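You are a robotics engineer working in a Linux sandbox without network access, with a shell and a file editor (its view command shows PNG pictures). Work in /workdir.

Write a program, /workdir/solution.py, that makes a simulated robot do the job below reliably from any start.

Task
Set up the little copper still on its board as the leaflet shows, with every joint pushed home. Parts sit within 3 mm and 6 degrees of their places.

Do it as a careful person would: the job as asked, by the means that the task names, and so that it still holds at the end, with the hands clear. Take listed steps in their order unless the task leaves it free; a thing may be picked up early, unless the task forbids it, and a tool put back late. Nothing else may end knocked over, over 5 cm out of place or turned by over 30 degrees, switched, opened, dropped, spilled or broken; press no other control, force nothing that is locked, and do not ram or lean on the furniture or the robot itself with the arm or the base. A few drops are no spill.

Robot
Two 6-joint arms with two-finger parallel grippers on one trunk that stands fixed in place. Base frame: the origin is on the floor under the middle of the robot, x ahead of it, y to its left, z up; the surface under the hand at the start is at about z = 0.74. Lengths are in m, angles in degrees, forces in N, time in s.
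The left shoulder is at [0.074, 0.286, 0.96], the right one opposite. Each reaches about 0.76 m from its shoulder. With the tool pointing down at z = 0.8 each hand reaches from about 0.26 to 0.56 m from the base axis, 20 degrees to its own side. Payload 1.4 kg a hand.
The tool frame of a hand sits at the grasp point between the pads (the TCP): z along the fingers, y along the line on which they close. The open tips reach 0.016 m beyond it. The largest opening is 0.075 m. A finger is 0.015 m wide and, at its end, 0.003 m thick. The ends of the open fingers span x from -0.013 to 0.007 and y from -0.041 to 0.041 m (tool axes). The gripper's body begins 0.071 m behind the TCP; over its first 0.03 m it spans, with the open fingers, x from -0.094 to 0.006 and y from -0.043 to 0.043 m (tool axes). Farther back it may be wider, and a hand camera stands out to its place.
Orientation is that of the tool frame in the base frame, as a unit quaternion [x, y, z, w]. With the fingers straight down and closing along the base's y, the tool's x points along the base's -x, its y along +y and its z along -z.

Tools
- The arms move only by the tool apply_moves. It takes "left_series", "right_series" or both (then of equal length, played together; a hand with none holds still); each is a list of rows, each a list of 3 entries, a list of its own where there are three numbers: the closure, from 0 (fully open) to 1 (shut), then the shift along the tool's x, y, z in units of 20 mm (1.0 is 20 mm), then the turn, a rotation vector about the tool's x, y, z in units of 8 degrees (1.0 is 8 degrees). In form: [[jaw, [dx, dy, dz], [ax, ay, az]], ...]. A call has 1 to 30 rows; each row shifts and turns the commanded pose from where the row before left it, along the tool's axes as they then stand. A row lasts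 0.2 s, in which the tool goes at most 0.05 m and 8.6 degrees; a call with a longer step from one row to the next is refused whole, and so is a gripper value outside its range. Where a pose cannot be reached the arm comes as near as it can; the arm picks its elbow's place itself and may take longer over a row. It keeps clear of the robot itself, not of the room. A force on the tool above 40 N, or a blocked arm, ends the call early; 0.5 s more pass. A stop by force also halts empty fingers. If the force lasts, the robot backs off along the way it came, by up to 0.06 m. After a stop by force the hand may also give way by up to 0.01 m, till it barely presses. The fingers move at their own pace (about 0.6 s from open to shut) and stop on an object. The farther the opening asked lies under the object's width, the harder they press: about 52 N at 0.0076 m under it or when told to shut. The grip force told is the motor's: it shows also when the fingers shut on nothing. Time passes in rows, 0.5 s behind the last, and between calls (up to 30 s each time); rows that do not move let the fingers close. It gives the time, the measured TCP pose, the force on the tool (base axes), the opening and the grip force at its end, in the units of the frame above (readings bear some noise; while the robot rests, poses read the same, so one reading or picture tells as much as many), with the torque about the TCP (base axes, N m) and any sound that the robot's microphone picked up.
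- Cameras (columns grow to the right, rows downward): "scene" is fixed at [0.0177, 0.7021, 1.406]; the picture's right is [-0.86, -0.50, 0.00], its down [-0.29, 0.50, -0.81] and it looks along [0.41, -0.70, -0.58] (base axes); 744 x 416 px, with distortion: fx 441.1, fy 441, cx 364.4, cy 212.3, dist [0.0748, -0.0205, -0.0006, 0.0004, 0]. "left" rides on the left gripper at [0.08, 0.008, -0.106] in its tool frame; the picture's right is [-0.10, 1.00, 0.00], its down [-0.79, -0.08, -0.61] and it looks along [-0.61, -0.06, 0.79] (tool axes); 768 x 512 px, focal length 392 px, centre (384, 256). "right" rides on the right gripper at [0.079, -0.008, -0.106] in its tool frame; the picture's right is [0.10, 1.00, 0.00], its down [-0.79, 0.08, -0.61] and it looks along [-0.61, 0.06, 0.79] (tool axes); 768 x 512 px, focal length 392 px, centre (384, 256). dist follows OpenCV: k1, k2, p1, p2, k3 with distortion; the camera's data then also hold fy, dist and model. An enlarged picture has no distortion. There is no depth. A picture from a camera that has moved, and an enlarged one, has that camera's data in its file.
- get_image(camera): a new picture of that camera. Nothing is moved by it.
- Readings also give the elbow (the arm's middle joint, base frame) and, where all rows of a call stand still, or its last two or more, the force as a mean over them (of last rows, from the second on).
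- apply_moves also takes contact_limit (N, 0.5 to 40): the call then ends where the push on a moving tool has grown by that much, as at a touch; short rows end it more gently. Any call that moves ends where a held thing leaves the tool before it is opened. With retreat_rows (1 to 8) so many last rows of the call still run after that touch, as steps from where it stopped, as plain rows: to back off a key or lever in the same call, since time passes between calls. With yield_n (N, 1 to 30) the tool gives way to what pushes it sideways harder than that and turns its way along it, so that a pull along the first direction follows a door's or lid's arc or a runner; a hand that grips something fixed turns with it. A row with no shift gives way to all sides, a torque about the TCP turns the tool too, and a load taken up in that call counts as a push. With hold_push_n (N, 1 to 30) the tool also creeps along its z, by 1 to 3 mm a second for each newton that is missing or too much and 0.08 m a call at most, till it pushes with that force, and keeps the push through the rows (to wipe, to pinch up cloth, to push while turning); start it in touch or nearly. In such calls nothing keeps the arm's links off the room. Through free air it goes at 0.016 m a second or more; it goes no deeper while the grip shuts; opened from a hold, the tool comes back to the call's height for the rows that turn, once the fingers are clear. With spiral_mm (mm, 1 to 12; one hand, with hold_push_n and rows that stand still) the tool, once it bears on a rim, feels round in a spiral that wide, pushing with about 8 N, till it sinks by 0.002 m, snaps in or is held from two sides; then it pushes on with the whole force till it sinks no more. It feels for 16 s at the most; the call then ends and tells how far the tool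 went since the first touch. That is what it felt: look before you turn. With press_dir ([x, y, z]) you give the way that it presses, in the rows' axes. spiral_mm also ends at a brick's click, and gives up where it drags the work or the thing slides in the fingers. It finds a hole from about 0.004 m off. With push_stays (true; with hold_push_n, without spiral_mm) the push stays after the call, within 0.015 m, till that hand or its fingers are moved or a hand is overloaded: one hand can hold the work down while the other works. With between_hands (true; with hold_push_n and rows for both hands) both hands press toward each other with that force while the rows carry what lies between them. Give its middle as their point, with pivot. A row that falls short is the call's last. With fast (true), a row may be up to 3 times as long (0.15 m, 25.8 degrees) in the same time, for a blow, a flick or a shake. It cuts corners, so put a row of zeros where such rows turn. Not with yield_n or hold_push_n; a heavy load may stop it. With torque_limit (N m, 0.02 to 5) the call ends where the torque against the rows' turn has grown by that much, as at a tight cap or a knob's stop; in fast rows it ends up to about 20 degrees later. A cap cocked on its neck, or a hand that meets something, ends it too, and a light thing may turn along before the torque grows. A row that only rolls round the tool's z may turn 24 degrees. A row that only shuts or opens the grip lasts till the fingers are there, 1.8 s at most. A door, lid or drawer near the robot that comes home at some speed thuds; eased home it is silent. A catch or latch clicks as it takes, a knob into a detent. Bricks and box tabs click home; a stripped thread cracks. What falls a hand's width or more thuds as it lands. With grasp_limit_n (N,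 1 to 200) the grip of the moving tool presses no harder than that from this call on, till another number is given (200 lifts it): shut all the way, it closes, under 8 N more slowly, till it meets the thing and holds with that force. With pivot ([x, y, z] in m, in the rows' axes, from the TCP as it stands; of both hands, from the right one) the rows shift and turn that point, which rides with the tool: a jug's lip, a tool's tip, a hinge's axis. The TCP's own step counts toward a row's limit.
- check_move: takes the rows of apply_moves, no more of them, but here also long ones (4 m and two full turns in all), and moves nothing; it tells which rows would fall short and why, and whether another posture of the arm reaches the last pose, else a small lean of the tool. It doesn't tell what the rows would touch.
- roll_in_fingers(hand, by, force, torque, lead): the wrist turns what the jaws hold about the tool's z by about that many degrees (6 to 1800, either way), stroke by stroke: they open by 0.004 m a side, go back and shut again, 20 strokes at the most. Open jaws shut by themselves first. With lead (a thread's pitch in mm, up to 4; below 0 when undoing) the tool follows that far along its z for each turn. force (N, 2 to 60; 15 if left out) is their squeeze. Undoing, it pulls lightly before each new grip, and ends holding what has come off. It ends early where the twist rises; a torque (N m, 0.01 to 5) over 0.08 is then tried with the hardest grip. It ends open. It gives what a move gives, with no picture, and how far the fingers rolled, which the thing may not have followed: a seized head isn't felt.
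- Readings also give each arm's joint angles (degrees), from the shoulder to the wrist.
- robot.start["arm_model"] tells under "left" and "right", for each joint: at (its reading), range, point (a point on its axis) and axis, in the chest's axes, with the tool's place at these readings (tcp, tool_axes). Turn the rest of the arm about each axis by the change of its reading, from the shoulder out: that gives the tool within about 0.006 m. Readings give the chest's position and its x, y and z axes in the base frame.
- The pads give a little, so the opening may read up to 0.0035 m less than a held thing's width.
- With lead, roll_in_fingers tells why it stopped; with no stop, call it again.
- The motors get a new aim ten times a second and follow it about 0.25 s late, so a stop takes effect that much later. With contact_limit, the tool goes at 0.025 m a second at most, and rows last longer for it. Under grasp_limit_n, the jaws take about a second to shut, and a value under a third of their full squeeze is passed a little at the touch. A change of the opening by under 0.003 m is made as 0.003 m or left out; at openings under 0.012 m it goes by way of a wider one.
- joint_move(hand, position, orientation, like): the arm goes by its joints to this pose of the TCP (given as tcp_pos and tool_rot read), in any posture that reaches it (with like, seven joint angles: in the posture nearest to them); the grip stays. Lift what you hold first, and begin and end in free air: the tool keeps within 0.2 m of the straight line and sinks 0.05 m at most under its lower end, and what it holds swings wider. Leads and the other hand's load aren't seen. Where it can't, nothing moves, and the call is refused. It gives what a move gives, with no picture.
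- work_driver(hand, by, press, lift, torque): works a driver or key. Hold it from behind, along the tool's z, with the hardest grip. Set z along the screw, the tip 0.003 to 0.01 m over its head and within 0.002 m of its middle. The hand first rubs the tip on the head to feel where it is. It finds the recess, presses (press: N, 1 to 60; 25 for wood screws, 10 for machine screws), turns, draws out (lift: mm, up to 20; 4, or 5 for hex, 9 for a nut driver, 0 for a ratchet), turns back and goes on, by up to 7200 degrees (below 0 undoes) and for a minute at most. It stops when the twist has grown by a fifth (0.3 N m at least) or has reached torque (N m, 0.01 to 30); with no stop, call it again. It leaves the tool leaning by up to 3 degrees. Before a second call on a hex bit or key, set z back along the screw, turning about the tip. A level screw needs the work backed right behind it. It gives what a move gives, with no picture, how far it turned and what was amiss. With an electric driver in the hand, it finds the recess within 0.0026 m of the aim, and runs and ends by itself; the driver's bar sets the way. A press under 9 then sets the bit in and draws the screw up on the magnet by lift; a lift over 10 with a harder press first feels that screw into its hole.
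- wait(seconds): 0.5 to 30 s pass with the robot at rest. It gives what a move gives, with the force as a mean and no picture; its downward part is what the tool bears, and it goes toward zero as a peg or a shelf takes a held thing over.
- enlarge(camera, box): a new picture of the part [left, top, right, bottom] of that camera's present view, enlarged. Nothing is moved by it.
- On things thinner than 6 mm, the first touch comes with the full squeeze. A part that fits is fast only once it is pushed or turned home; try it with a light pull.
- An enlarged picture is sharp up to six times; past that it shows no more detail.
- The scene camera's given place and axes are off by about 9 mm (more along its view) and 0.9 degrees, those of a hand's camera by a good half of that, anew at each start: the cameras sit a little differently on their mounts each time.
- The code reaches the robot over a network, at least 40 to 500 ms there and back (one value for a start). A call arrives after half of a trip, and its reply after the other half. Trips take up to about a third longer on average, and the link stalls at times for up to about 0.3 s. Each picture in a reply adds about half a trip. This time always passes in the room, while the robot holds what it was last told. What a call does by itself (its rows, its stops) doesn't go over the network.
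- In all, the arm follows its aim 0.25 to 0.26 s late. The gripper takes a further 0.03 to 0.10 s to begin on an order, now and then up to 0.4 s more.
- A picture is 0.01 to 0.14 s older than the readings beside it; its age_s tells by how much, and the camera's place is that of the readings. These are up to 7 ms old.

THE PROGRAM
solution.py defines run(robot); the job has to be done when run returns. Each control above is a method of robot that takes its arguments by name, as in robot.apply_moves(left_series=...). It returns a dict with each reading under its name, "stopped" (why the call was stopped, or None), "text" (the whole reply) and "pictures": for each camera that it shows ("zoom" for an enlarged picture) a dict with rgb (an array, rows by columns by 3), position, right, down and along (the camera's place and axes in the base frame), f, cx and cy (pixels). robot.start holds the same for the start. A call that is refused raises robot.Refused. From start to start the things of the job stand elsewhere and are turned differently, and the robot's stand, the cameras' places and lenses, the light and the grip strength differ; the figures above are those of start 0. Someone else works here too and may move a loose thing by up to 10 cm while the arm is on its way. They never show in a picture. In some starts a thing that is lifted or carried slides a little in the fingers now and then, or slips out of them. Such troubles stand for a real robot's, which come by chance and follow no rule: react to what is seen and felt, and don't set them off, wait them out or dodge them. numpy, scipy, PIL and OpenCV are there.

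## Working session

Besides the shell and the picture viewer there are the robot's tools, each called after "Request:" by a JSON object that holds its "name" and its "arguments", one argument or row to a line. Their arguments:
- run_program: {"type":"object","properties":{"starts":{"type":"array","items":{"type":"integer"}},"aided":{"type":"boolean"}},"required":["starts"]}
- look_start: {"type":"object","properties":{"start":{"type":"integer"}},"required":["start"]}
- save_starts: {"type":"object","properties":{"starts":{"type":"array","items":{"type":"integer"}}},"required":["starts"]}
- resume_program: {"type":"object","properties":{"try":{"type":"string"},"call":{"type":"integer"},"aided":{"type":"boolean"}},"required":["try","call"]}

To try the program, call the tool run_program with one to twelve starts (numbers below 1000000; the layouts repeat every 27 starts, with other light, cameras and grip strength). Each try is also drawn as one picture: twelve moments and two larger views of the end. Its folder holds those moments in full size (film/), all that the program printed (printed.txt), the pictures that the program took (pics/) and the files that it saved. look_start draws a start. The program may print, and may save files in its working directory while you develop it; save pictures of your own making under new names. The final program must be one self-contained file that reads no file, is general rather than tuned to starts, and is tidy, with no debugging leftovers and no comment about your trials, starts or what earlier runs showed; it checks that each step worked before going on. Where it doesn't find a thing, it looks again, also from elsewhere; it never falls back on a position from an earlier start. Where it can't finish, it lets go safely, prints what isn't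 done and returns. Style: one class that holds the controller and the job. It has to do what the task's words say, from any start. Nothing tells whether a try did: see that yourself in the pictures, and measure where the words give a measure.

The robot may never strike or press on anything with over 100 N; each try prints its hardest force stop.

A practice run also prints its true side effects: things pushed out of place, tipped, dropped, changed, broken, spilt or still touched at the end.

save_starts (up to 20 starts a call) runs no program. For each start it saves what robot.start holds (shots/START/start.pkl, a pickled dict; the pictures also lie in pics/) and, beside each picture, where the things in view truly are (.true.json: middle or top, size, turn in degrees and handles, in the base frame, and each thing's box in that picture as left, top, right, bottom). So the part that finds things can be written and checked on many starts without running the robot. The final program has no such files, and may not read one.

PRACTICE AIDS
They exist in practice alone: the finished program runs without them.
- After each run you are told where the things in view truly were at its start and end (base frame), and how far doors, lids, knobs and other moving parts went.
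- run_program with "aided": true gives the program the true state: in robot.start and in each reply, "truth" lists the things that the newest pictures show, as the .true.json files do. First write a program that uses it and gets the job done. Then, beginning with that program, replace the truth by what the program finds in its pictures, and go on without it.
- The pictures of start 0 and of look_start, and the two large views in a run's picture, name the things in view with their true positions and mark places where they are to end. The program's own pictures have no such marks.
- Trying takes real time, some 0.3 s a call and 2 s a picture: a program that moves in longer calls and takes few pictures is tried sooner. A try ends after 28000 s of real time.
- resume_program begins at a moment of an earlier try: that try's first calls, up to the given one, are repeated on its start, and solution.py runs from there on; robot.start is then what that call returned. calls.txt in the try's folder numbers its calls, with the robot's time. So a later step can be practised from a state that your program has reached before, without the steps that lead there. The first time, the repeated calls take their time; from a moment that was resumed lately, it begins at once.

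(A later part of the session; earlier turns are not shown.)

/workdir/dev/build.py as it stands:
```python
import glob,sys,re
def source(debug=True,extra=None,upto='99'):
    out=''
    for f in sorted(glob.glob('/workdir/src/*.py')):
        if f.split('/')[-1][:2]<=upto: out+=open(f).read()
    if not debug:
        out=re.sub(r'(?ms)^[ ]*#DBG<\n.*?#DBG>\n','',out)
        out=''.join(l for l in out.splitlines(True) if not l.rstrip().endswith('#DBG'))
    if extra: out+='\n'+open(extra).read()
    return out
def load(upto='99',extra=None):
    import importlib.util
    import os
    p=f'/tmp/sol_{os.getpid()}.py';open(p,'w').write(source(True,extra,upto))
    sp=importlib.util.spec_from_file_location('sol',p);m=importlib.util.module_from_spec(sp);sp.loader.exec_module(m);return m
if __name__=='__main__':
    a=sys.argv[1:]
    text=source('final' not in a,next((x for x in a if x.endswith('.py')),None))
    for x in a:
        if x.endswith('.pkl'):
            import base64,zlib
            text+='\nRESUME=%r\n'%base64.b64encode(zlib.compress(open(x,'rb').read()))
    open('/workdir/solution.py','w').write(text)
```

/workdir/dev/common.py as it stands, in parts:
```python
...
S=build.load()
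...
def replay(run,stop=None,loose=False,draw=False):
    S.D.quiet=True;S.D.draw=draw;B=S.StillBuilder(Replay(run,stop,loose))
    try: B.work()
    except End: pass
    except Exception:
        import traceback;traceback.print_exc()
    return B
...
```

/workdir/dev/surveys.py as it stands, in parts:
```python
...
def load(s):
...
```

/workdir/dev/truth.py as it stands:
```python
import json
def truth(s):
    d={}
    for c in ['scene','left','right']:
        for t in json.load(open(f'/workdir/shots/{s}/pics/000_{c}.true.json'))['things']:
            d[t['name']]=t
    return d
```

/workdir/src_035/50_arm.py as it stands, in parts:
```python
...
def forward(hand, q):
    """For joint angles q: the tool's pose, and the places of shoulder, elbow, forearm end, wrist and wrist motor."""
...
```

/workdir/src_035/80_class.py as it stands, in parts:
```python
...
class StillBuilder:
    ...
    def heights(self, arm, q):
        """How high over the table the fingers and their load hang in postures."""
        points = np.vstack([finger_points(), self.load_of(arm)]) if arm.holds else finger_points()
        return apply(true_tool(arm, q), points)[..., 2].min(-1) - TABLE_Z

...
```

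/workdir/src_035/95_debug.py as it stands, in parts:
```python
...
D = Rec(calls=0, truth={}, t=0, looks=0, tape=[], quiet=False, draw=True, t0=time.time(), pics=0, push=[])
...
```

```bash
cd /workdir/dev && cat > t_way1.py <<'EOF'
from common import *
import io, contextlib
ways=[]
orig=S.dbg_way
def hook(B,arm,planner,q):
    ways.append((S.D.calls,arm.hand,planner.__name__,q.copy(),B.heights(arm,q)))
S.dbg_way=hook
with contextlib.redirect_stdout(io.StringIO()):
    B=replay('035_start4021',stop=122)
np.set_printoptions(precision=0)
c,h,n,q,H=ways[-1]
print(c,h,n)
for k in range(0,len(q),4): print(k,q[k]/S.DEG,S.forward(h,q[k])[0][:3,3]*1000,'%.0f'%(H[k]*1000))
tape=pickle.load(open('../runs/035_start4021/tape.pkl','rb'))[0]
for k in (120,122): print(tape[k][2]['text'][:900])
EOF
time python3 t_way1.py
```

```text
120 left low_way
0 [-2. 42. 93.  7. 91.  2.] [584. 319. 807.] 36
4 [ 2. 41. 97.  4. 92.  4.] [573. 289. 798.] 27
8 [  6.  39. 102.   3.  94.   7.] [555. 251. 799.] 28
12 [ 11.  36. 106.   1.  96.  10.] [534. 216. 800.] 29
16 [ 16.  33. 111.  -0.  98.  14.] [511. 185. 800.] 30
20 [ 21.  31. 111.   2.  98.  13.] [494. 145. 814.] 43
24 [ 27.  28. 112.   4.  98.  13.] [474. 106. 827.] 56
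28 [ 31.  27. 111.   5.  98.  13.] [459.  75. 833.] 62
32 [ 32.  32. 106.   5.  97.  13.] [470.  58. 822.] 51
36 [ 33.  37. 102.   5.  97.  13.] [480.  40. 809.] 37
40 [34. 41. 97.  6. 96. 12.] [489.  23. 802.] 30
44 [35. 43. 92.  8. 95.  9.] [497.   6. 802.] 30
48 [35. 46. 86. 10. 93.  6.] [504. -11. 803.] 30
52 [36. 49. 81. 12. 91.  4.] [510. -28. 803.] 30
56 [37. 52. 76. 15. 90.  2.] [517. -41. 803.] 30
60 [36. 55. 70. 17. 90.  3.] [529. -46. 803.] 30
64 [36. 58. 65. 20. 90.  3.] [540. -50. 803.] 30
68 [36. 61. 59. 23. 91.  4.] [551. -53. 803.] 30
72 [36. 63. 54. 26. 91.  3.] [556. -60. 806.] 33
76 [38. 64. 49. 29. 89.  1.] [548. -80. 817.] 44
80 [41. 65. 45. 32. 88.  0.] [ 526. -113.  824.] 51
84 [46. 66. 44. 33. 88. -0.] [ 488. -155.  827.] 52
t: 278.5
left_tcp_pos: [0.6159, -0.0126, 0.7809]
left_tool_rot: [0.263, 0.914, -0.075, 0.299]
left_contact_force: [-0.4, 0.6, -3.5]
left_moment: [-0.01, 0.08, -0.02]
left_gripper_width: 0.0428
left_gripper_force: 33.2
left_joint angles: [29.4, 79.9, 0.0, 24.9, 39.2, 89.6, -2.5]
left_elbow: [0.3041, 0.162, 1.0061]
right_tcp_pos: [0.2258, -0.5356, 1.0938]
right_tool_rot: [0.447, 0.855, -0.122, 0.232]
right_contact_force: [0.2, -0.3, -1.2]
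right_moment: [-0.04, 0.0, 0.01]
right_gripper_width: 0.0513
right_gripper_force: 0.0
right_joint angles: [-54.7, -10.0, 0.0, 89.6, 70.0, 90.4, 0.4]
right_elbow: [0.045, -0.279, 1.2201]
left joints allow a turn about the tool's z of: [110.0, -120.0]
chest position: [0.0001, 0.0, 0.96]
chest axes: [[1.0, 0.0, 0.0], [0.0, 1.0, 0.0], [0.0, 0.0, 1.0]]
stops so far: 1, the hardest at 40 N
stopped in row 26 (left hand): the force on the tool passed its limit at
t: 281.8
left_tcp_pos: [0.6112, -0.0104, 0.7718]
left_tool_rot: [0.264, 0.918, -0.073, 0.288]
left_contact_force: [5.0, -2.8, -2.7]
left_moment: [-0.04, 0.01, 0.01]
left_gripper_width: 0.0428
left_gripper_force: 32.8
left_joint angles: [29.5, 80.5, 0.0, 25.2, 39.7, 89.5, -2.5]
left_elbow: [0.3039, 0.162, 1.0039]
right_tcp_pos: [0.2259, -0.5355, 1.0938]
right_tool_rot: [0.447, 0.855, -0.122, 0.232]
right_contact_force: [0.6, 0.2, -1.0]
right_moment: [0.03, 0.04, -0.01]
right_gripper_width: 0.0513
right_gripper_force: 0.0
right_joint angles: [-54.7, -10.0, 0.0, 89.6, 69.9, 90.4, 0.4]
right_elbow: [0.045, -0.279, 1.2201]
left joints allow a turn about the tool's z of: [110.0, -120.0]
chest position: [0.0001, 0.0, 0.96]
chest axes: [[1.0, 0.0, 0.0], [0.0, 1.0, 0.0], [0.0, 0.0, 1.0]]
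stops so far: 2, the hardest at 40 N
stopped in row 3 (left hand): the force on the tool passed its limit at 4
real	0m56.437s
user	0m57.913s
sys	0m0.391s
```

```bash
cd /workdir && sed -n '415,430p;451,463p;486,497p;553,575p' runs/035_start4025/log.txt | cut -c1-280
```

```text
[677 1196s]       grip change [-0.68 -0.1   1.32] [ 0.18 -0.33 -0.05] sd [0.84 0.35 1.03] [0.45 0.61 0.2 ] TRUE(677) neck rel [ -2.95 299.62] z [ 34. 140.] tilt 16 yaw -102.0 est [ -2.34 299.72] lean 14.9
[679 1203s] sag None [ 1.54 -0.34 -0.54  0.22 -0.21 -0.28]
[680 1203s] look 75 ['left'] boar:339/0.96 stan:103/0.70 cup:29/0.07 neck:567/0.89
[680 1203s]       left surprise [ 0.28  0.58 -0.02] [ 0.12 -0.09  0.01] F [-1.5 -0.4  0.8] w 27.6
[684 1209s] look 76 ['left'] boar:140/0.98 neck:689/0.88
[684 1209s]       left surprise [ 0.14 -0.16  0.2 ] [ 0.01 -0.06 -0.05] F [-1.1 -0.8  0.4] w 27.6
[688 1216s] gripped neck width 10.9 of 12.0 [-0.1   0.35 -0.16 -3.24 -2.99  3.81]
[691 1220s] look 77 ['left'] boar:188/1.00 neck:431/0.88
[691 1220s]       left surprise [-0.02  0.07 -0.18] [ 0.03 -0.   -0.02] F [ 0.  -0.4 -0.2] w 10.9
[691 1220s]       grip change [ 1.51 -0.08  0.29] [-0.03  1.23 -0.01] sd [0.52 0.49 1.22] [0.32 0.84 0.51] TRUE(691) neck rel [ -2.95 299.62] z [ 32. 139.] tilt 16 yaw -102.0 est [  1.2  301.62] lean 16.8
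[693 1228s] plan neck left seat cost 2.33 grasp [-22.     0.    49.37] w 12 pad [-5.26 -0.11  0.11] tilt 54 q [-20.  41. 114.  64.  50.  46.] -> [ 61.  49.  55.  73. 128. -92.] goal [ 0.43 -0.04  0.9 ] lean 0
[693 1228s] way neck raised_way 93 heights [ 50 105  80  60  57  76 121 181 191]
[694 1241s]    call apply_moves {} stopped: stopped in row 7 (left hand): the held thing left the tool; the commanded pose is now the measured one | 
[694 1241s] TROUBLE advance the neck slipped out of the left hand
[698 1251s] sag None [ 0.66 -0.59 -1.13 -0.06  0.24  0.1 ]
[699 1251s] look 78 ['left'] boar:799/0.79 stan:325/0.77 boil:235/0.78 dome:440/0.64 tub:496/0.60 furn:319/0.60 worm:131/0.45 cup:74/0.32
[717 1281s] REFOUND neck [266.79 260.81 747.15] lean 92 TRUE(717) neck rel [ 21.86 323.12] z [-1. 14.] tilt 90 yaw -96.0 est [ 21.07 325.19] lean 92.3
[717 1281s] plan neck left hand cost 13.06 grasp [-22.     0.    49.37] w 12 pad [-3.   -0.07 12.  ] tilt 3 q [ -3.  23. 134.  24.  92.  74.] -> [11. 31. 96. 53. 64. -9.] goal [0.37 0.21 0.83] lean 65
[719 1295s] sag None [-2.24 -0.66  1.4   0.51 -0.13 -0.59]
[721 1296s] look 85 ['left'] neck:596/0.81
[721 1296s]       left surprise [ 0.06 -0.38  1.23] [-0.03  0.05  0.02] F [-1.8 -0.4  0.4] w 28.0
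[726 1304s] look 86 ['left'] neck:568/0.89
[726 1304s]       left surprise [-0.15 -0.36  0.66] [0.   0.03 0.02] F [ 0.9  0.  -0.7] w 28.0
[727 1306s]    call apply_moves {'contact_limit': np.float64(8.0)} stopped: stopped in row 6 (left hand): the force on the tool changed by as much as was asked; the commanded pose now li | 
[728 1308s]    call apply_moves {'contact_limit': np.float64(8.0)} stopped: stopped in row 3 (left hand): the force on the tool changed by as much as was asked; the commanded pose now li | 
[729 1310s]    call apply_moves {'contact_limit': np.float64(8.0)} stopped: stopped in row 3 (left hand): the force on the tool changed by as much as was asked; the commanded pose now li | 
[729 1310s] TROUBLE advance the fingers met something on their way to the neck
[731 1314s] TROUBLE advance no grasp takes the neck to its place
[735 1325s] sag None [ 0.8   0.51  0.61  0.14 -0.23  0.36]
[757 1359s] plan neck left hand cost 12.15 grasp [-22.     0.    49.37] w 12 pad [-3.   -0.07 12.  ] tilt 2 q [ -3.  22. 134.  23.  92.  74.] -> [ 25.  29.  91.  43.  38. -23.] goal [0.39 0.04 0.87] lean 48
[759 1372s] sag None [ 0.93  1.61  2.96 -0.09 -0.26 -0.48]
[762 1375s] look 94 ['left'] neck:593/0.83
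[762 1375s]       left surprise [-0.01 -0.24  0.92] [-0.02  0.04  0.02] F [-0.4  0.2 -0.5] w 28.0
[764 1378s] look 95 ['left'] neck:567/0.93
[764 1378s]       left surprise [-0.09 -0.34  0.46] [0.   0.03 0.02] F [-0.2  0.6  0.4] w 28.0
[765 1381s]    call apply_moves {'contact_limit': np.float64(8.0)} stopped: stopped in row 6 (left hand): the force on the tool changed by as much as was asked; the commanded pose now li | 
[766 1382s]    call apply_moves {'contact_limit': np.float64(8.0)} stopped: stopped in row 4 (left hand): the force on the tool changed by as much as was asked; the commanded pose now li | 
[767 1384s]    call apply_moves {'contact_limit': np.float64(8.0)} stopped: stopped in row 3 (left hand): the force on the tool changed by as much as was asked; the commanded pose now li | 
[767 1384s] TROUBLE advance the fingers met something on their way to the neck
[769 1388s] TROUBLE advance no grasp takes the neck to its place
[773 1399s] sag None [-1.15  0.59  0.17 -0.05 -0.15  0.29]
[829 1504s] REFOUND neck [266.51 261.05 747.64] lean 92 TRUE(829) neck rel [ 21.86 323.12] z [-1. 14.] tilt 90 yaw -96.0 est [ 21.04 325.33] lean 91.7
[829 1504s] plan neck left hand cost 12.13 grasp [24.    0.   42.33] w 12 pad [-3.    0.07 12.  ] tilt 2 q [ 24.  22. 135.  22.  90. -80.] -> [26. 17. 97. 62. 88. 71.] goal [0.37 0.07 0.91] lean 93
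[831 1519s] sag None [-0.09 -0.4   0.84  0.04 -0.23  0.65]
[832 1519s] look 112 ['left'] boar:388/0.92 stan:232/0.80 cup:151/0.82 neck:588/0.88
[832 1519s]       left surprise [0.08 0.05 0.27] [ 0.14 -0.18  0.04] F [0.2 0.7 0.1] w 28.0
[835 1523s] look 113 ['left'] boar:219/0.95 stan:118/0.65 cup:31/0.82 neck:687/0.79
[835 1523s]       left surprise [-0.23 -0.51  0.16] [-0.02 -0.06 -0.13] F [ 1.5 -0.8 -0.8] w 28.0
[838 1528s] gripped neck width 10.9 of 12.0 [ 0.58 -1.    0.12 -2.26 -1.81 -8.98]
[840 1531s] look 114 ['left'] boar:296/0.92 stan:169/0.78 cup:52/0.88 neck:585/0.85
[840 1531s]       left surprise [0.34 0.16 0.35] [-0.03 -0.17  0.13] F [ 0.   0.1 -2.1] w 10.9
[840 1531s]       grip change [0.46 1.04 1.35] [-2.92  0.33  0.49] sd [0.13 0.13 0.66] [0.86 0.34 0.13] TRUE(840) neck rel [ 22.76 322.68] z [31. 47.] tilt 90 yaw -96.0 est [ 19.36 324.85] lean 89.7
[840 1531s] on the pads [-3.    0.07 12.  ] -> [-2.08  0.85 11.28]
[840 1531s] plan neck left hand cost 8.15 grasp [24.    0.   42.33] w 12 pad [-2.08  0.85 11.28] tilt 2 q [ 24.  16. 133.  32.  89. -81.] -> [10. 25. 73. 71. 88. 84.] goal [0.5  0.15 0.98] lean 97
[840 1531s] way neck low_way 92 heights [ 33  25  28  29  29  29  38 137 224]
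[842 1543s] sag neck [-1.51  0.99 -0.8   0.03  0.13 -0.35]
[843 1543s] look 115 ['left'] neck:585/0.92
[843 1543s]       left surprise [0. 0. 0.] [0. 0. 0.] F [ 0.1 -0.6 -0.6] w 10.9
[843 1543s]       grip change [0.14 0.07 0.11] [-0.38  0.24  0.12] sd [0.13 0.11 0.56] [0.67 0.34 0.12] TRUE(843) neck rel [124.06 163.12] z [218. 246.] tilt 97 yaw 82.0 est [120.27 162.74] lean 96.0
[846 1555s] sag None [-2.98 -0.76 -0.16  0.42 -0.   -0.03]
[848 1557s] look 116 ['right'] tub:36/0.73 neck:457/0.72
[848 1557s]       right surprise [0.17 0.35 0.73] [ 0.04 -0.04  0.04] F [-0.3 -2.1  1. ] w 28.0
[852 1562s] look 117 ['right'] neck:540/0.79
[852 1562s]       right surprise [ 0.05 -0.1   0.01] [ 0.01  0.01 -0.01] F [0.9 0.1 0. ] w 28.0
```

```bash
cd /workdir && python3 - <<'EOF'
import pickle
tape=pickle.load(open('runs/035_start4025/tape.pkl','rb'))[0]
for k in list(range(722,731))+[763,764,765,766,767]+[834,835,836,837]:
    r=tape[k-1][2]
    if r.get('left_tcp_pos'): print(k,tape[k-1][0],r['left_tcp_pos'],r['left_contact_force'],r['left_moment'],r['left_joint angles'],(r['stopped'] or '')[:30])
print(tape[726][2]['text'][-700:])
EOF
ls runs/035_start4025 | head -5; ls runs/035_start4025/look08[56]*
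```

```text
722 apply_moves [0.3249, 0.2798, 0.7718] [-1.7, -0.3, 0.3] [-0.03, 0.0, -0.01] [-3.2, 21.9, 0.0, 131.3, 28.3, 92.5, 73.3] 
723 apply_moves [0.3234, 0.2777, 0.7713] [-0.2, 1.0, -0.5] [-0.04, 0.02, 0.0] [-2.6, 22.0, 0.0, 131.3, 28.5, 92.7, 73.4] 
724 apply_moves [0.3239, 0.2792, 0.7696] [-1.9, -0.1, 1.2] [0.03, -0.02, 0.04] [-2.9, 22.4, 0.0, 131.2, 28.3, 92.8, 73.2] 
725 apply_moves [0.3231, 0.2794, 0.7715] [0.9, 0.0, -0.7] [-0.04, -0.01, 0.0] [-2.8, 21.7, 0.0, 131.7, 28.2, 93.0, 73.3] 
727 apply_moves [0.3236, 0.2803, 0.7558] [0.5, -0.1, 1.5] [-0.02, 0.0, 0.02] [-3.3, 25.1, 0.0, 131.9, 25.0, 92.4, 72.8] stopped in row 6 (left hand): 
728 apply_moves [0.3236, 0.2806, 0.7558] [1.3, -1.0, 0.6] [-0.05, -0.05, 0.0] [-3.6, 25.2, 0.0, 131.8, 25.0, 91.9, 71.8] stopped in row 3 (left hand): 
729 apply_moves [0.3232, 0.2804, 0.756] [2.4, 0.8, -0.4] [-0.06, -0.03, 0.03] [-3.6, 25.2, 0.0, 131.8, 25.1, 91.9, 72.0] stopped in row 3 (left hand): 
730 wait [0.3233, 0.2802, 0.7559] [0.0, 0.7, 0.3] [-0.04, -0.05, 0.02] [-3.5, 25.2, 0.0, 131.7, 25.1, 92.1, 72.0] 
763 apply_moves [0.3231, 0.2784, 0.7699] [-0.2, 0.6, 0.4] [0.05, 0.03, 0.03] [-2.9, 21.8, 0.0, 132.0, 27.5, 92.5, 72.8] 
765 apply_moves [0.3225, 0.2802, 0.7558] [-1.0, 0.4, 1.6] [-0.03, 0.03, -0.03] [-3.7, 24.9, 0.0, 132.2, 24.5, 91.8, 71.9] stopped in row 6 (left hand): 
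766 apply_moves [0.3226, 0.2801, 0.756] [1.9, 0.5, 1.1] [-0.01, 0.03, -0.02] [-3.6, 25.0, 0.0, 132.1, 24.8, 91.9, 72.1] stopped in row 4 (left hand): 
767 apply_moves [0.3224, 0.2797, 0.7558] [0.5, 0.7, 1.2] [-0.05, 0.0, 0.01] [-3.5, 24.6, 0.0, 132.7, 24.1, 92.0, 72.4] stopped in row 3 (left hand): 
834 apply_moves [0.3105, 0.2298, 0.7732] [1.5, -0.8, -0.8] [0.04, 0.03, 0.06] [24.4, 20.2, 0.0, 133.7, 28.0, 88.8, -80.0] 
836 apply_moves [0.3102, 0.2308, 0.7559] [-0.5, -1.4, 5.6] [0.0, -0.11, -0.03] [24.3, 23.5, 0.0, 134.8, 23.6, 88.8, -80.1] 
837 apply_moves [0.3106, 0.2297, 0.7555] [1.2, 0.2, 2.3] [-0.06, 0.04, 0.05] [24.5, 23.5, 0.0, 134.8, 23.3, 88.9, -80.0] 
1.9, 25.0, 92.4, 72.8]
left_elbow: [0.1919, 0.3078, 1.1991]
right_tcp_pos: [0.2295, -0.536, 1.095]
right_tool_rot: [0.443, 0.859, -0.117, 0.231]
right_contact_force: [0.3, -0.6, 1.2]
right_moment: [0.02, 0.02, -0.02]
right_gripper_width: 0.023
right_gripper_force: 0.1
right_joint angles: [-54.4, -9.0, 0.0, 88.3, 70.7, 89.9, 0.1]
right_elbow: [0.0479, -0.2834, 1.2211]
left joints allow a turn about the tool's z of: [200.0, -40.0]
chest position: [-0.0001, -0.0001, 0.9599]
chest axes: [[1.0, 0.0, 0.0], [0.0, 1.0, 0.0], [0.0, 0.0, 1.0]]
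stopped in row 6 (left hand): the force on the tool changed by as much as was asked; the commanded pose now lies on the row's line, as far along as the tool got
calls.txt
film
film.png
log.txt
look001.jpg
runs/035_start4025/look085.jpg
runs/035_start4025/look086.jpg
```

```bash
cd /workdir && cat src/60_parts.py src/70_find.py
```

```text
# ---------------------------------------------------------------- the parts and how to hold them

def part(base, x, z, entry, over, grasps):
    """A part sits at (x, 0, z) on its base, the last entry mm of its way in a socket, and comes in from over mm above.

    Grasps are (middle, closing direction, width, force, cost); those off the part's axis serve at the end of the reach.
    """
    return Rec(base=base, seat=pose(position=(x * MM, 0, z * MM)), entry=entry * MM, over=over * MM, grasps=grasps)


X, Y, Z = (1, 0, 0), (0, 1, 0), (0, 0, 1)
ROUND_TUBE = [(0.151 * np.sin(a), np.cos(a), 0.989 * np.sin(a)) for a in np.arange(-72, 91, 18) * DEG]
PARTS = {
    "cup": part("board", 65, 18, 6.5, 35, [((0, 0, 36), Y, 40.5, 22, 0), ((0, 0, 20), Y, 35, 22, 0.8),
                                           ((0, 0, 5), Y, 32, 22, 0.8), ((-7, 0, 39), Y, 38, 22, 5.0)]),
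    "burner": part("board", -65, 18, 6.5, 35, [((0, 0, 14), Y, 44, 35, 0), ((0, 0, 16), Y, 44, 35, 0.3),
                                               ((0, 0, 7), Y, 44, 35, 0.6), ((0, 0, 29.5), Y, 14, 35, 1.6),
                                               ((0, 0, 21), Y, 44, 35, 1.3), ((-7, 0, 21), Y, 42, 35, 5.0)]),
    "stand": part("board", 65, 18, 10, 65, [((0, 0, 58), Y, 58, 40, 0)]
                  + [((x, 0, z), Y, 58, 60, 0.7) for x, z in ((-30, 56), (30, 56), (-38, 20), (38, 20))]
                  + [((x, 0, 59), X, 29, 60, 0.9) for x in (-31.5, 31.5)]
                  + [((x, y, 61), X, 32, 60, 1.6) for x in (-30, 30) for y in (-5, 5)]
                  + [((x, y, z), X, 16, 60, 1.2) for x in (-38, 38) for y, z in ((-20, 30), (20, 30), (0, 9))]
                  + [((x, y, 58), Z, 12, 60, 1.2) for x in (-17, 17) for y in (-22, 22)]),
    "furnace": part("board", -65, 18, 6.5, 58, [((0, 47.5, 47), Y, 7, 60, 0), ((0, 45.5, 6), Y, 3, 60, 0.8),
                                                ((0, 46.5, 26), Z, 52, 60, 4.0)]),
    "tub": part("stand", 0, 56, 7.5, 32, [((0, 36.5, 72.5), Y, 5, 60, 0), ((0, 35.5, 75), Y, 8, 60, 2.5),
                                          ((0, 0, 3), Y, 40, 60, 1.0)]),
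    "boiler": part("furnace", 0, 42, 10, 34, [((0, 0, 70), Y, 56, 40, 0), ((0, 26.5, 71), Y, 3, 60, 1.5)]),
    "worm": part("tub", 0, 12, 10, 88, [((0, 0, 75), Y, 21, 60, 0), ((0, 0, 45), Y, 44.5, 25, 1.0)]),
    "sieve": part("boiler", 0, 61, 15.5, 40, [((0, 0, 25), Y, 14, 25, 0), ((0, 0, 2), Y, 48.4, 25, 1.0),
                                              ((-2, 0, 30), Y, 13.5, 25, 5.0)]),
    "dome": part("boiler", 0, 68, 8, 48, [((0, 0, 55), Y, 21, 60, 0), ((0, 0, 24), Y, 60, 60, 0.6)]),
    "neck": part("dome", 65, 28, 12, 36, [((x, 0, 46 - 0.153 * x), axis, 12, 60, 0.8 * abs(axis[2]) + abs(x) / 40)
                                          for x in (0, -22, 24, 46) for axis in ROUND_TUBE]),
    "thermometer": part("neck", -43.2, 60, 13, 36, [((0, 0, 18.5), Y, 30, 60, 0), ((0, 0, 21), Y, 30, 60, 0.5),
                                                    ((0, 0, 5), Y, 6.4, 60, 1.0),
                                                    ((-7, 0, 20), (0.39, 0, 0.92), 13.5, 60, 1.0)]),
}
# Where on the pads a grasp's middle may lie, and the cost of that: the nearer to the tips, the sooner it slides out.
PAD_POINTS = [((-6, 0, 0), 0.0), ((-3, 0, 6), 0.25), ((-3, 0, 9), 0.4), ((-3, 0, 12), 0.7), ((-3, 0, 15), 1.4)]
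FIXTURES = ["board", "pipe holder", "block"]
SYMMETRY = {"board": 1, "pipe holder": 1, "leaflet": 1, "neck": 1, "stand": 2, "block": 4}
NECK_IN_HOLDER = pose(position=(0, 0, 6 * MM))
APPROACH, LIFT, CRUISE = 0.045, 0.035, 0.105
CARRY = (0.03, 0.03, 0.03, 0.04, 0.05, 0.065, 0.08, 0.1, 0.13, 0.17)
GOOD_ENOUGH = 4.5
SOCKET_PLAY = 0.7 * MM
FEES = {"upright": 2.0, "lying": 3.5, "hand-over": 2.5}
TRIES = 16
NOT_SEEN = "the {} is nowhere to be seen"
SEAT_DOUBT = spread(1.5 * MM, 2.5 * DEG, 2 * MM)
LOOSE_DOUBT = spread(5 * MM, 12 * DEG)
GRIP_DOUBT = np.diag(np.square([2.5 * MM, 1.0 * MM, 2.5 * MM, 2.5 * DEG, 5 * DEG, 2.5 * DEG]))
GRIP_DRIFT = np.diag(np.square([0.7 * MM, 0.2 * MM, 0.7 * MM, 0.3 * DEG, 1 * DEG, 0.3 * DEG]))


def bases_of(name):
    return ["dome", "worm"] if name == "neck" else [PARTS[name].base]


def place_on_board(name):
    return PARTS[name].seat[:3, 3] + place_on_board(PARTS[name].base) if name in PARTS else np.zeros(3)


def twins(name, count):
    """The turns about its own axis that leave a part as it was; count of them if it is round."""
    return pose(rot(2, np.linspace(0, 2 * np.pi, SYMMETRY.get(name, count), endpoint=False)))


def open_width(width):
    return min(width + 0.016, FULL_OPENING)


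def release_width(width):
    return min(width + 0.011, FULL_OPENING)


@lru_cache(None)
def grasps_of(name):
    """The tool poses, in a part's frame, in which the fingers hold it without touching it elsewhere."""
    grasps = []
    for middle, closing, width, force, cost in PARTS[name].grasps:
        pads = PAD_POINTS[:None if width > 13 and name not in SYMMETRY else -1]
        for y in np.outer((1, -1) if name in SYMMETRY or middle[1] else (1,), closing):
            down = unit(y[2] * y - UP + (0, 1e-6, 0))
            for angle in np.arange(-180, 180, 10 if name in SYMMETRY else 5) * DEG:
                z = turn(angle * y) @ down
                axes = np.column_stack([np.cross(y, z), y, z])
                for point, extra in pads:
                    frame = pose(axes, (middle - axes @ point) * MM)
                    openings = (width * MM + 3 * MM, (width * MM + open_width(width * MM)) / 2, open_width(width * MM))
                    gaps = [gap_to_things(placed_balls(frame, hand_balls(o)), [(name, np.eye(4))]) for o in openings]
                    if gaps[0] > -0.8 * MM and min(gaps[1:]) > 1.2 * MM:
                        grasps.append(Rec(frame=frame, width=width * MM, force=force, middle=np.array(middle) * MM,
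                                          cost=cost + extra + 0.5 * (1 + z[2])))
    return grasps


@lru_cache(None)
def resting_poses(name):
    """The poses, round the origin and at height 0, in which a part can lie on a table; upright comes first."""
    shape = shape_of(name)
    downs = {"stand": [-UP, UP, X, Y], "neck": [Y, np.negative(Y)]}.get(name, [-UP])
    if name in PARTS and name not in SYMMETRY:
        grid = np.mgrid[1:60:2, 0:1, 0:90].reshape(3, -1).T * MM
        mass = np.average(grid[:, 2], weights=grid[:, 0] * (distance(shape, grid) < 0.5 * MM))
        around = -rot(1, np.arange(20, 181) * DEG)[:, :, 2]
        height = ((shape.skin - mass * UP) @ around.T).max(0)
        downs = downs + [around[k] for k in range(5, len(around)) if k == k - 5 + height[k - 5:k + 6].argmin()]
    frames = [pose(swing(np.array(down), -UP) if down[2] < 0.9999 else rot(0, np.pi)) for down in downs]
    return [shifted(f, -np.r_[apply(f, shape.middle[None])[0, :2], apply(f, shape.skin)[:, 2].min()]) for f in frames]


@lru_cache(None)
def attitudes(name):
    """The ways, some 15 degrees apart, in which a fallen part may be turned: poses with its middle at the origin."""
    if name in SYMMETRY:
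        leans = [np.eye(3)] + [rest[:3, :3] for rest in resting_poses(name)]
        turns = [rot(2, yaw) @ lean for lean in leans for yaw in np.arange(0, 360, 10) * DEG]
    else:
        turns = [rot(2, yaw) @ rot(1, lean) for lean in np.arange(0, 181, 15) * DEG
                 for yaw in np.linspace(0, 2 * np.pi, 1 + int(23 * np.sin(lean)), endpoint=False)]
    return pose(turns) @ pose(position=-shape_of(name).middle)


def cheapest_route(start, seat, stops, own):
    """The cheapest way, with up to three stops, as far as the costs at its places are known.

    Gives its cost and its legs: (hand's number, grasp's number, place to take from, place to put).
    """
    places = [seat, *stops]
    least, fees = np.array([place.least for place in places]), np.array([stop.fee for stop in stops])
    remaining, onward = [np.r_[0.0, fees + np.inf]], [own + seat.least]
    for _ in range(3 if stops else 0):
        remaining.append(np.r_[0.0, fees + (least[1:] + onward[-1]).min((1, 2))])
        onward.append(own + (least + remaining[-1][:, None, None]).min(0))
    cost, place, legs = (start.least + onward[-1]).min(), start, []
    while np.isfinite(cost) and place is not seat:
        hand, grasp = np.unravel_index((place.least + onward.pop()).argmin(), place.least.shape)
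        legs.append((hand, grasp, place, places[(least[:, hand, grasp] + remaining.pop()).argmin()]))
        place = legs[-1][-1]
    return cost, legs


# ---------------------------------------------------------------- searching the table

# Poses from which the left hand surveys the table, mirrored for the right: x, y, z, heading, tilt.
SURVEY = [(0.29, 0.51, 0.95, -20, 5), (0.29, 0.32, 0.95, -40, -5), (0.45, 0.25, 0.95, -70, 0),
          (0.33, 0.10, 0.98, -25, 10), (0.31, 0.09, 0.98, 50, -5), (0.47, 0.10, 0.95, -20, 20),
          (0.53, 0.23, 0.95, 10, 25), (0.45, 0.46, 0.95, -10, 10), (0.46, 0.40, 0.95, 80, 5),
          (0.39, 0.47, 0.95, 90, -5), (0.27, 0.30, 0.97, 75, 0)]
CELL = 4 * MM
LEVELS = np.arange(3, 84, 9) * MM


def table_share(views, low, cells, known):
    """For a grid of levels over the table: in what share of the views the bare table shows through each cell."""
    total = np.zeros((len(LEVELS), cells[1], cells[0], 2), np.float32)
    x, y = np.meshgrid(low[0] + CELL * np.arange(cells[0]), low[1] + CELL * np.arange(cells[1]))
    for view in views:
        hidden = view.hidden.copy()
        for name, frame, *_ in view.screens + known:
            if in_sight(view, name, frame):
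                cover(view, hidden, apply(frame, shape_of(name).coarse))
        layers = np.dstack([view.table * (1 - hidden), 1 - hidden]).astype(np.float32)
        for k, level in enumerate(LEVELS):
            pixels, depth = project(view, np.stack([x, y, 0 * x + TABLE_Z + level], -1))
            weight = np.where(depth > 0.05, 0.16 / np.maximum(depth, 0.3) ** 2, 0)[..., None]
            total[k] += weight * cv2.remap(layers, np.clip(pixels, -9, 9000).astype(np.float32), None, cv2.INTER_LINEAR)
    return (total[..., 0] + 0.1) / (total[..., 1] + 0.2)


def likely_places(share, low, name, rest, count):
    """The poses, resting like rest, at which a thing would cover no table and have table round it; the best first."""
    shape = shape_of(name)
    span = 2 * np.pi / (SYMMETRY.get(name, np.inf) if is_level(rest) else 1)
    yaws = np.linspace(0, span, max(1, int(span / (10 * DEG))), endpoint=False)
    if name == "leaflet":
        yaws = np.arange(-110, -69, 2) * DEG
    half = int((norm(apply(rest, shape.coarse)[:, :2]).max() + 0.014) / CELL)
    levels = LEVELS[LEVELS < apply(rest, shape.coarse)[:, 2].max()][:len(share)]
    z, y, x = np.meshgrid(levels, *[CELL * np.arange(-half, half + 1)] * 2, indexing="ij")
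    gap = distance(shape, apply(inverse(rest), np.stack([x, y, z], -1).reshape(-1, 3))).reshape(x.shape)
    inside, shell = gap < 1.5 * MM, (gap > 4 * MM) & (gap < 13 * MM)
    kernel = np.float32(shell / shell.sum() - 1.3 * inside / inside.sum())
    scores = []
    for yaw in yaws:
        turning = cv2.getRotationMatrix2D((half, half), -yaw / DEG, 1)
        scores.append(sum(cv2.filter2D(layer, -1, cv2.warpAffine(k, turning, k.shape), borderType=cv2.BORDER_REPLICATE)
                          for layer, k in zip(share, kernel)))
    scores, found = np.array(scores), []
    for _ in range(count):
        k, row, column = np.unravel_index(scores.argmax(), scores.shape)
        place = standing(low[0] + CELL * column, low[1] + CELL * row, yaws[k]) @ rest
        found.append((scores[k, row, column], place))
        alike = abs(wrap((yaws - yaws[k]) * 2 * np.pi / (span or 1))) < 1.0
        scores[alike, max(row - 4, 0):row + 5, max(column - 4, 0):column + 5] = -9
    return found


def is_level(frame):
    return abs(frame[2, 2]) > 0.9998


def table_doubt(frame, shift, yaw):
    """The doubt about a thing on the table; how a toppled one leans is not known well."""
    return spread(shift, 0.15 * DEG, 0.25 * MM, yaw) if is_level(frame) else spread(shift, yaw / 2, shift / 3, yaw)


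def on_table(frame, shift=1.0 * MM, yaw=1.0 * DEG):
    return body(frame, table_doubt(frame, shift, yaw))


def middle_of(name, frame):
    return apply(frame, shape_of(name).middle[None])[..., 0, :]


def height_of(name, frame):
    """How high over the table a thing's lowest point is."""
    return apply(frame, shape_of(name).skin)[:, 2].min() - TABLE_Z


def grounded(name, frame):
    return shifted(frame, -height_of(name, frame) * UP)


def levelled(name, frame):
    """The pose made exact if it is nearly that of a thing standing on the table, or upside down on it."""
    level = grounded(name, pose(swing(frame[:3, 2], np.sign(frame[2, 2]) * UP) @ frame[:3, :3], frame[:3, 3]))
    return level if abs(frame[2, 2]) > np.cos(3 * DEG) and abs(level[2, 3] - frame[2, 3]) < 2 * MM else frame


def is_home(off):
    """Whether a part that is off its seat by this step counts as home."""
    return bool(norm(off[:2]) < 2.5 * MM and abs(off[2]) < 2.5 * MM and norm(off[3:]) < 4.5 * DEG)


def points_of(name, frame):
    """A thing's surface as balls without radius."""
    return np.pad(apply(frame, shape_of(name).coarse), ((0, 0), (0, 1)))


def overlaps(name, frame, things, depth=6 * MM):
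    """Whether a thing at a pose would lie in one of the things, which are (name, pose) pairs."""
    own = points_of(name, frame)
    return any(min(gap_to_things(own, [other]), gap_to_things(points_of(*other), [(name, frame)])) < -depth
               or norm(own.mean(0) - points_of(*other).mean(0)) < 2 * depth for other in things)


def encloses(name, frame, point):
    """Whether a point lies well within a thing's bounds."""
    shape = shape_of(name)
    offset = apply(inverse(frame), point[None])[0] - shape.middle
    return bool(np.all(abs(offset) < np.multiply((0.35, 0.35, 0.5), shape.high - shape.low)))


def best_views(views, name, frame, count):
    """The views that show most of a thing."""
    points, sizes = apply(frame, shape_of(name).coarse[::3]), []
    for view in views:
        pixels, depth = project(view, points)
        sizes.append(in_picture(view, pixels, depth).mean() ** 2 / max(depth.mean(), 0.2))
    return [views[k] for k in np.argsort(sizes)[::-1][:count] if sizes[k]]


def try_place(views, name, frame, known, doubt=None, count=4):
    """Fits a thing near a pose, with the cameras within their slack. Gives a find: its pose and how well it shows."""
    views = [altered(view, carrier=body(view.carrier.pose, view.slack))
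             for view in best_views(views, name, frame, count)]
    thing = on_table(frame, 0.01, 15 * DEG) if doubt is None else body(frame, doubt)
    length, share = backing(fit(views, {name: thing}, (7, 6, 5, 4, 3, 2, 1.5), known) if views else {})
    return Rec(name=name, pose=thing.pose, doubt=doubt, length=length, support=share * min(1.0, length / 120))


def best_of(finds):
    """The find that shows best; one that shows little of the thing counts for less, an upright one for more."""
    return max(finds, key=lambda find: (find.support + 0.03 * (find.pose[2, 2] > 0.99)) * find.length ** 0.15)


def hunt(views, name, frames, shifts, count, costs=0.0):
    """Of the poses that the frames take when each is moved by its row of shifts: the few unlike ones that fit best."""
    scores = sum((shift_scores(view, name, frames, shifts) / len(views) for view in views),
                 np.zeros(shifts.shape[:2])) - costs
    shape, found = shape_of(name), []
    marks = apply(frames, shape.middle + np.outer((-1, 1), shape.radius * unit(UP + (name in SYMMETRY))))
    marks = marks[:, None] + shifts[:, :, None]
    for _ in range(count):
        best = np.unravel_index(scores.argmax(), scores.shape)
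        found.append(shifted(frames[best[0]], shifts[best]))
        scores[norm(marks - marks[best]).max(-1) < min(0.25 * shape.radius, 8 * MM)] = -9
    return found


def hunt_fallen(views, name, middle, reach, known):
    """Finds of a part that lies, turned any way, on the table or on the known things within reach of a point."""
    steps, half = int(reach / CELL), int((reach + shape_of(name).radius) / CELL) + 2
    cells = np.moveaxis(np.mgrid[-half:half + 1, -half:half + 1, 0:55], 0, -1) * CELL + (*middle[:2], TABLE_Z)
    balls = np.pad(cells, [(0, 0)] * 3 + [(0, 1)])[..., None, :]
    solid = gap_to_things(balls, [(other, thing.pose) for other, thing in known.items()]) < CELL / 2
    relief = np.float32(np.where(solid, cells[..., 2], TABLE_Z).max(-1))
    grid = np.mgrid[-steps:steps + 1, -steps:steps + 1].reshape(2, -1).T
    reliefs = [relief] + [cv2.erode(relief, np.ones((3, 3)))] * bool(np.ptp(relief))
    shifts = []
    for points in apply(attitudes(name), shape_of(name).coarse):
        x, y = np.moveaxis(grid[:, None] + np.int32(np.round(points[:, :2] / CELL)) + half, -1, 0)
        shifts.append(np.vstack([np.c_[middle[:2] + CELL * grid, (ground[x, y] - points[:, 2]).max(1)]
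                                 for ground in reliefs]))
    frames = hunt(best_views(views, name, pose(position=middle), 3), name, attitudes(name), np.array(shifts), 6 + steps)
    return [try_place(views, name, frame, known, LOOSE_DOUBT) for frame in frames]


def search(views, wanted, known):
    """Looks all over the table in the views for things, given as (name, resting pose). Gives the finds."""
    low, others = np.array([0.12, -0.76]), [(name, thing.pose) for name, thing in known.items()]
    share, finds = table_share(views, low, (190, 380), others), []
    for name, rest in wanted:
        for score, frame in likely_places(share, low, name, rest, 4):
            if score > 0.0 and not overlaps(name, frame, others, 10 * MM):
                finds.append(try_place(views, name, frame, known))
    return finds
```

View /workdir/runs/035_start4025/look086.jpg

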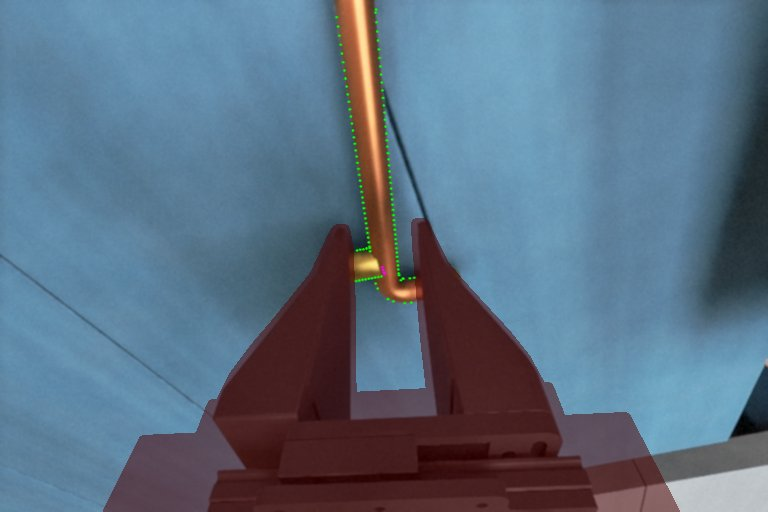

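```bash
cd /workdir/dev && cat > t_jaw.py <<'EOF'
import pickle, glob, numpy as np
out=[]
for f in sorted(glob.glob('../runs/03[05]_start*/tape.pkl')):
    tape=pickle.load(open(f,'rb'))[0]
    rs=[(k,c,a,r) for k,(c,a,r) in enumerate(tape) if r.get('left_tcp_pos') is not None]
    for (k0,_,_,r0),(k,c,a,r),(k2,c2,a2,r2) in zip(rs,rs[1:],rs[2:]):
        for h in ('left','right'):
            w0,w,w2=(x[h+'_gripper_width']*1000 for x in (r0,r,r2))
            if w<w0-4 and c=='apply_moves':
                out.append((w-w2,a.get('grasp_limit_n'),w0,w,w2,r['t']-r0['t'],f.split('/')[2],k+1))
print(len(out))
for lim in (10,None):
    s=sorted([o for o in out if o[1]==lim],reverse=True,key=lambda o:o[0])
    print(lim,len(s)); 
    for o in s[:6]: print('  ',[round(x,1) if isinstance(x,float) else x for x in o])
EOF
python3 t_jaw.py; grep -n "open_to" ../src/*.py
```

```text
441
10 194
   [0.0, 10, 75.0, 0.0, 0.0, 7.6, '030_start2029', 3]
   [0.0, 10, 75.0, 0.0, 0.0, 8.2, '030_start2029', 28]
   [0.0, 10, 68.5, 0.0, 0.0, 4.7, '030_start2029', 257]
   [0.0, 10, 17.8, 0.0, 0.0, 1.5, '030_start2029', 327]
   [0.0, 10, 15.8, 0.0, 0.0, 1.3, '030_start2029', 390]
   [0.0, 10, 66.6, 0.0, 0.0, 4.8, '030_start2029', 453]
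None 20
   [3.1, None, 67.1, 39.0, 35.9, 1.5, '030_start2037', 481]
   [0.0, None, 71.0, 28.3, 28.3, 1.0, '030_start2029', 622]
   [0.0, None, 69.5, 23.6, 23.6, 2.0, '030_start2031', 312]
   [0.0, None, 69.5, 22.7, 22.7, 2.0, '030_start2032', 251]
   [0.0, None, 31.9, 27.8, 27.8, 1.9, '030_start2033', 613]
   [0.0, None, 69.3, 23.6, 23.6, 1.9, '030_start2034', 245]
../src/80_class.py:98:    def open_to(self, arm, width, **limits):
../src/82_survey.py:54:            self.open_to(arm, 0.0, grasp_limit_n=10)
../src/82_survey.py:155:        self.open_to(arm, 0.0, grasp_limit_n=10)
../src/84_handle.py:10:        self.open_to(arm, open_width(arm.width))
../src/84_handle.py:54:        self.open_to(arm, open_width(grasp.width))
../src/84_handle.py:119:        self.open_to(arm, 0.0, grasp_limit_n=grasp.force)
../src/84_handle.py:123:            self.open_to(arm, open_width(grasp.width))
../src/84_handle.py:156:        self.open_to(arm, release_width(arm.grasp.width))
../src/84_handle.py:222:        self.open_to(watcher, 0.0, grasp_limit_n=10)
../src/86_job.py:75:            self.open_to(arm, 0.0, grasp_limit_n=10)
```

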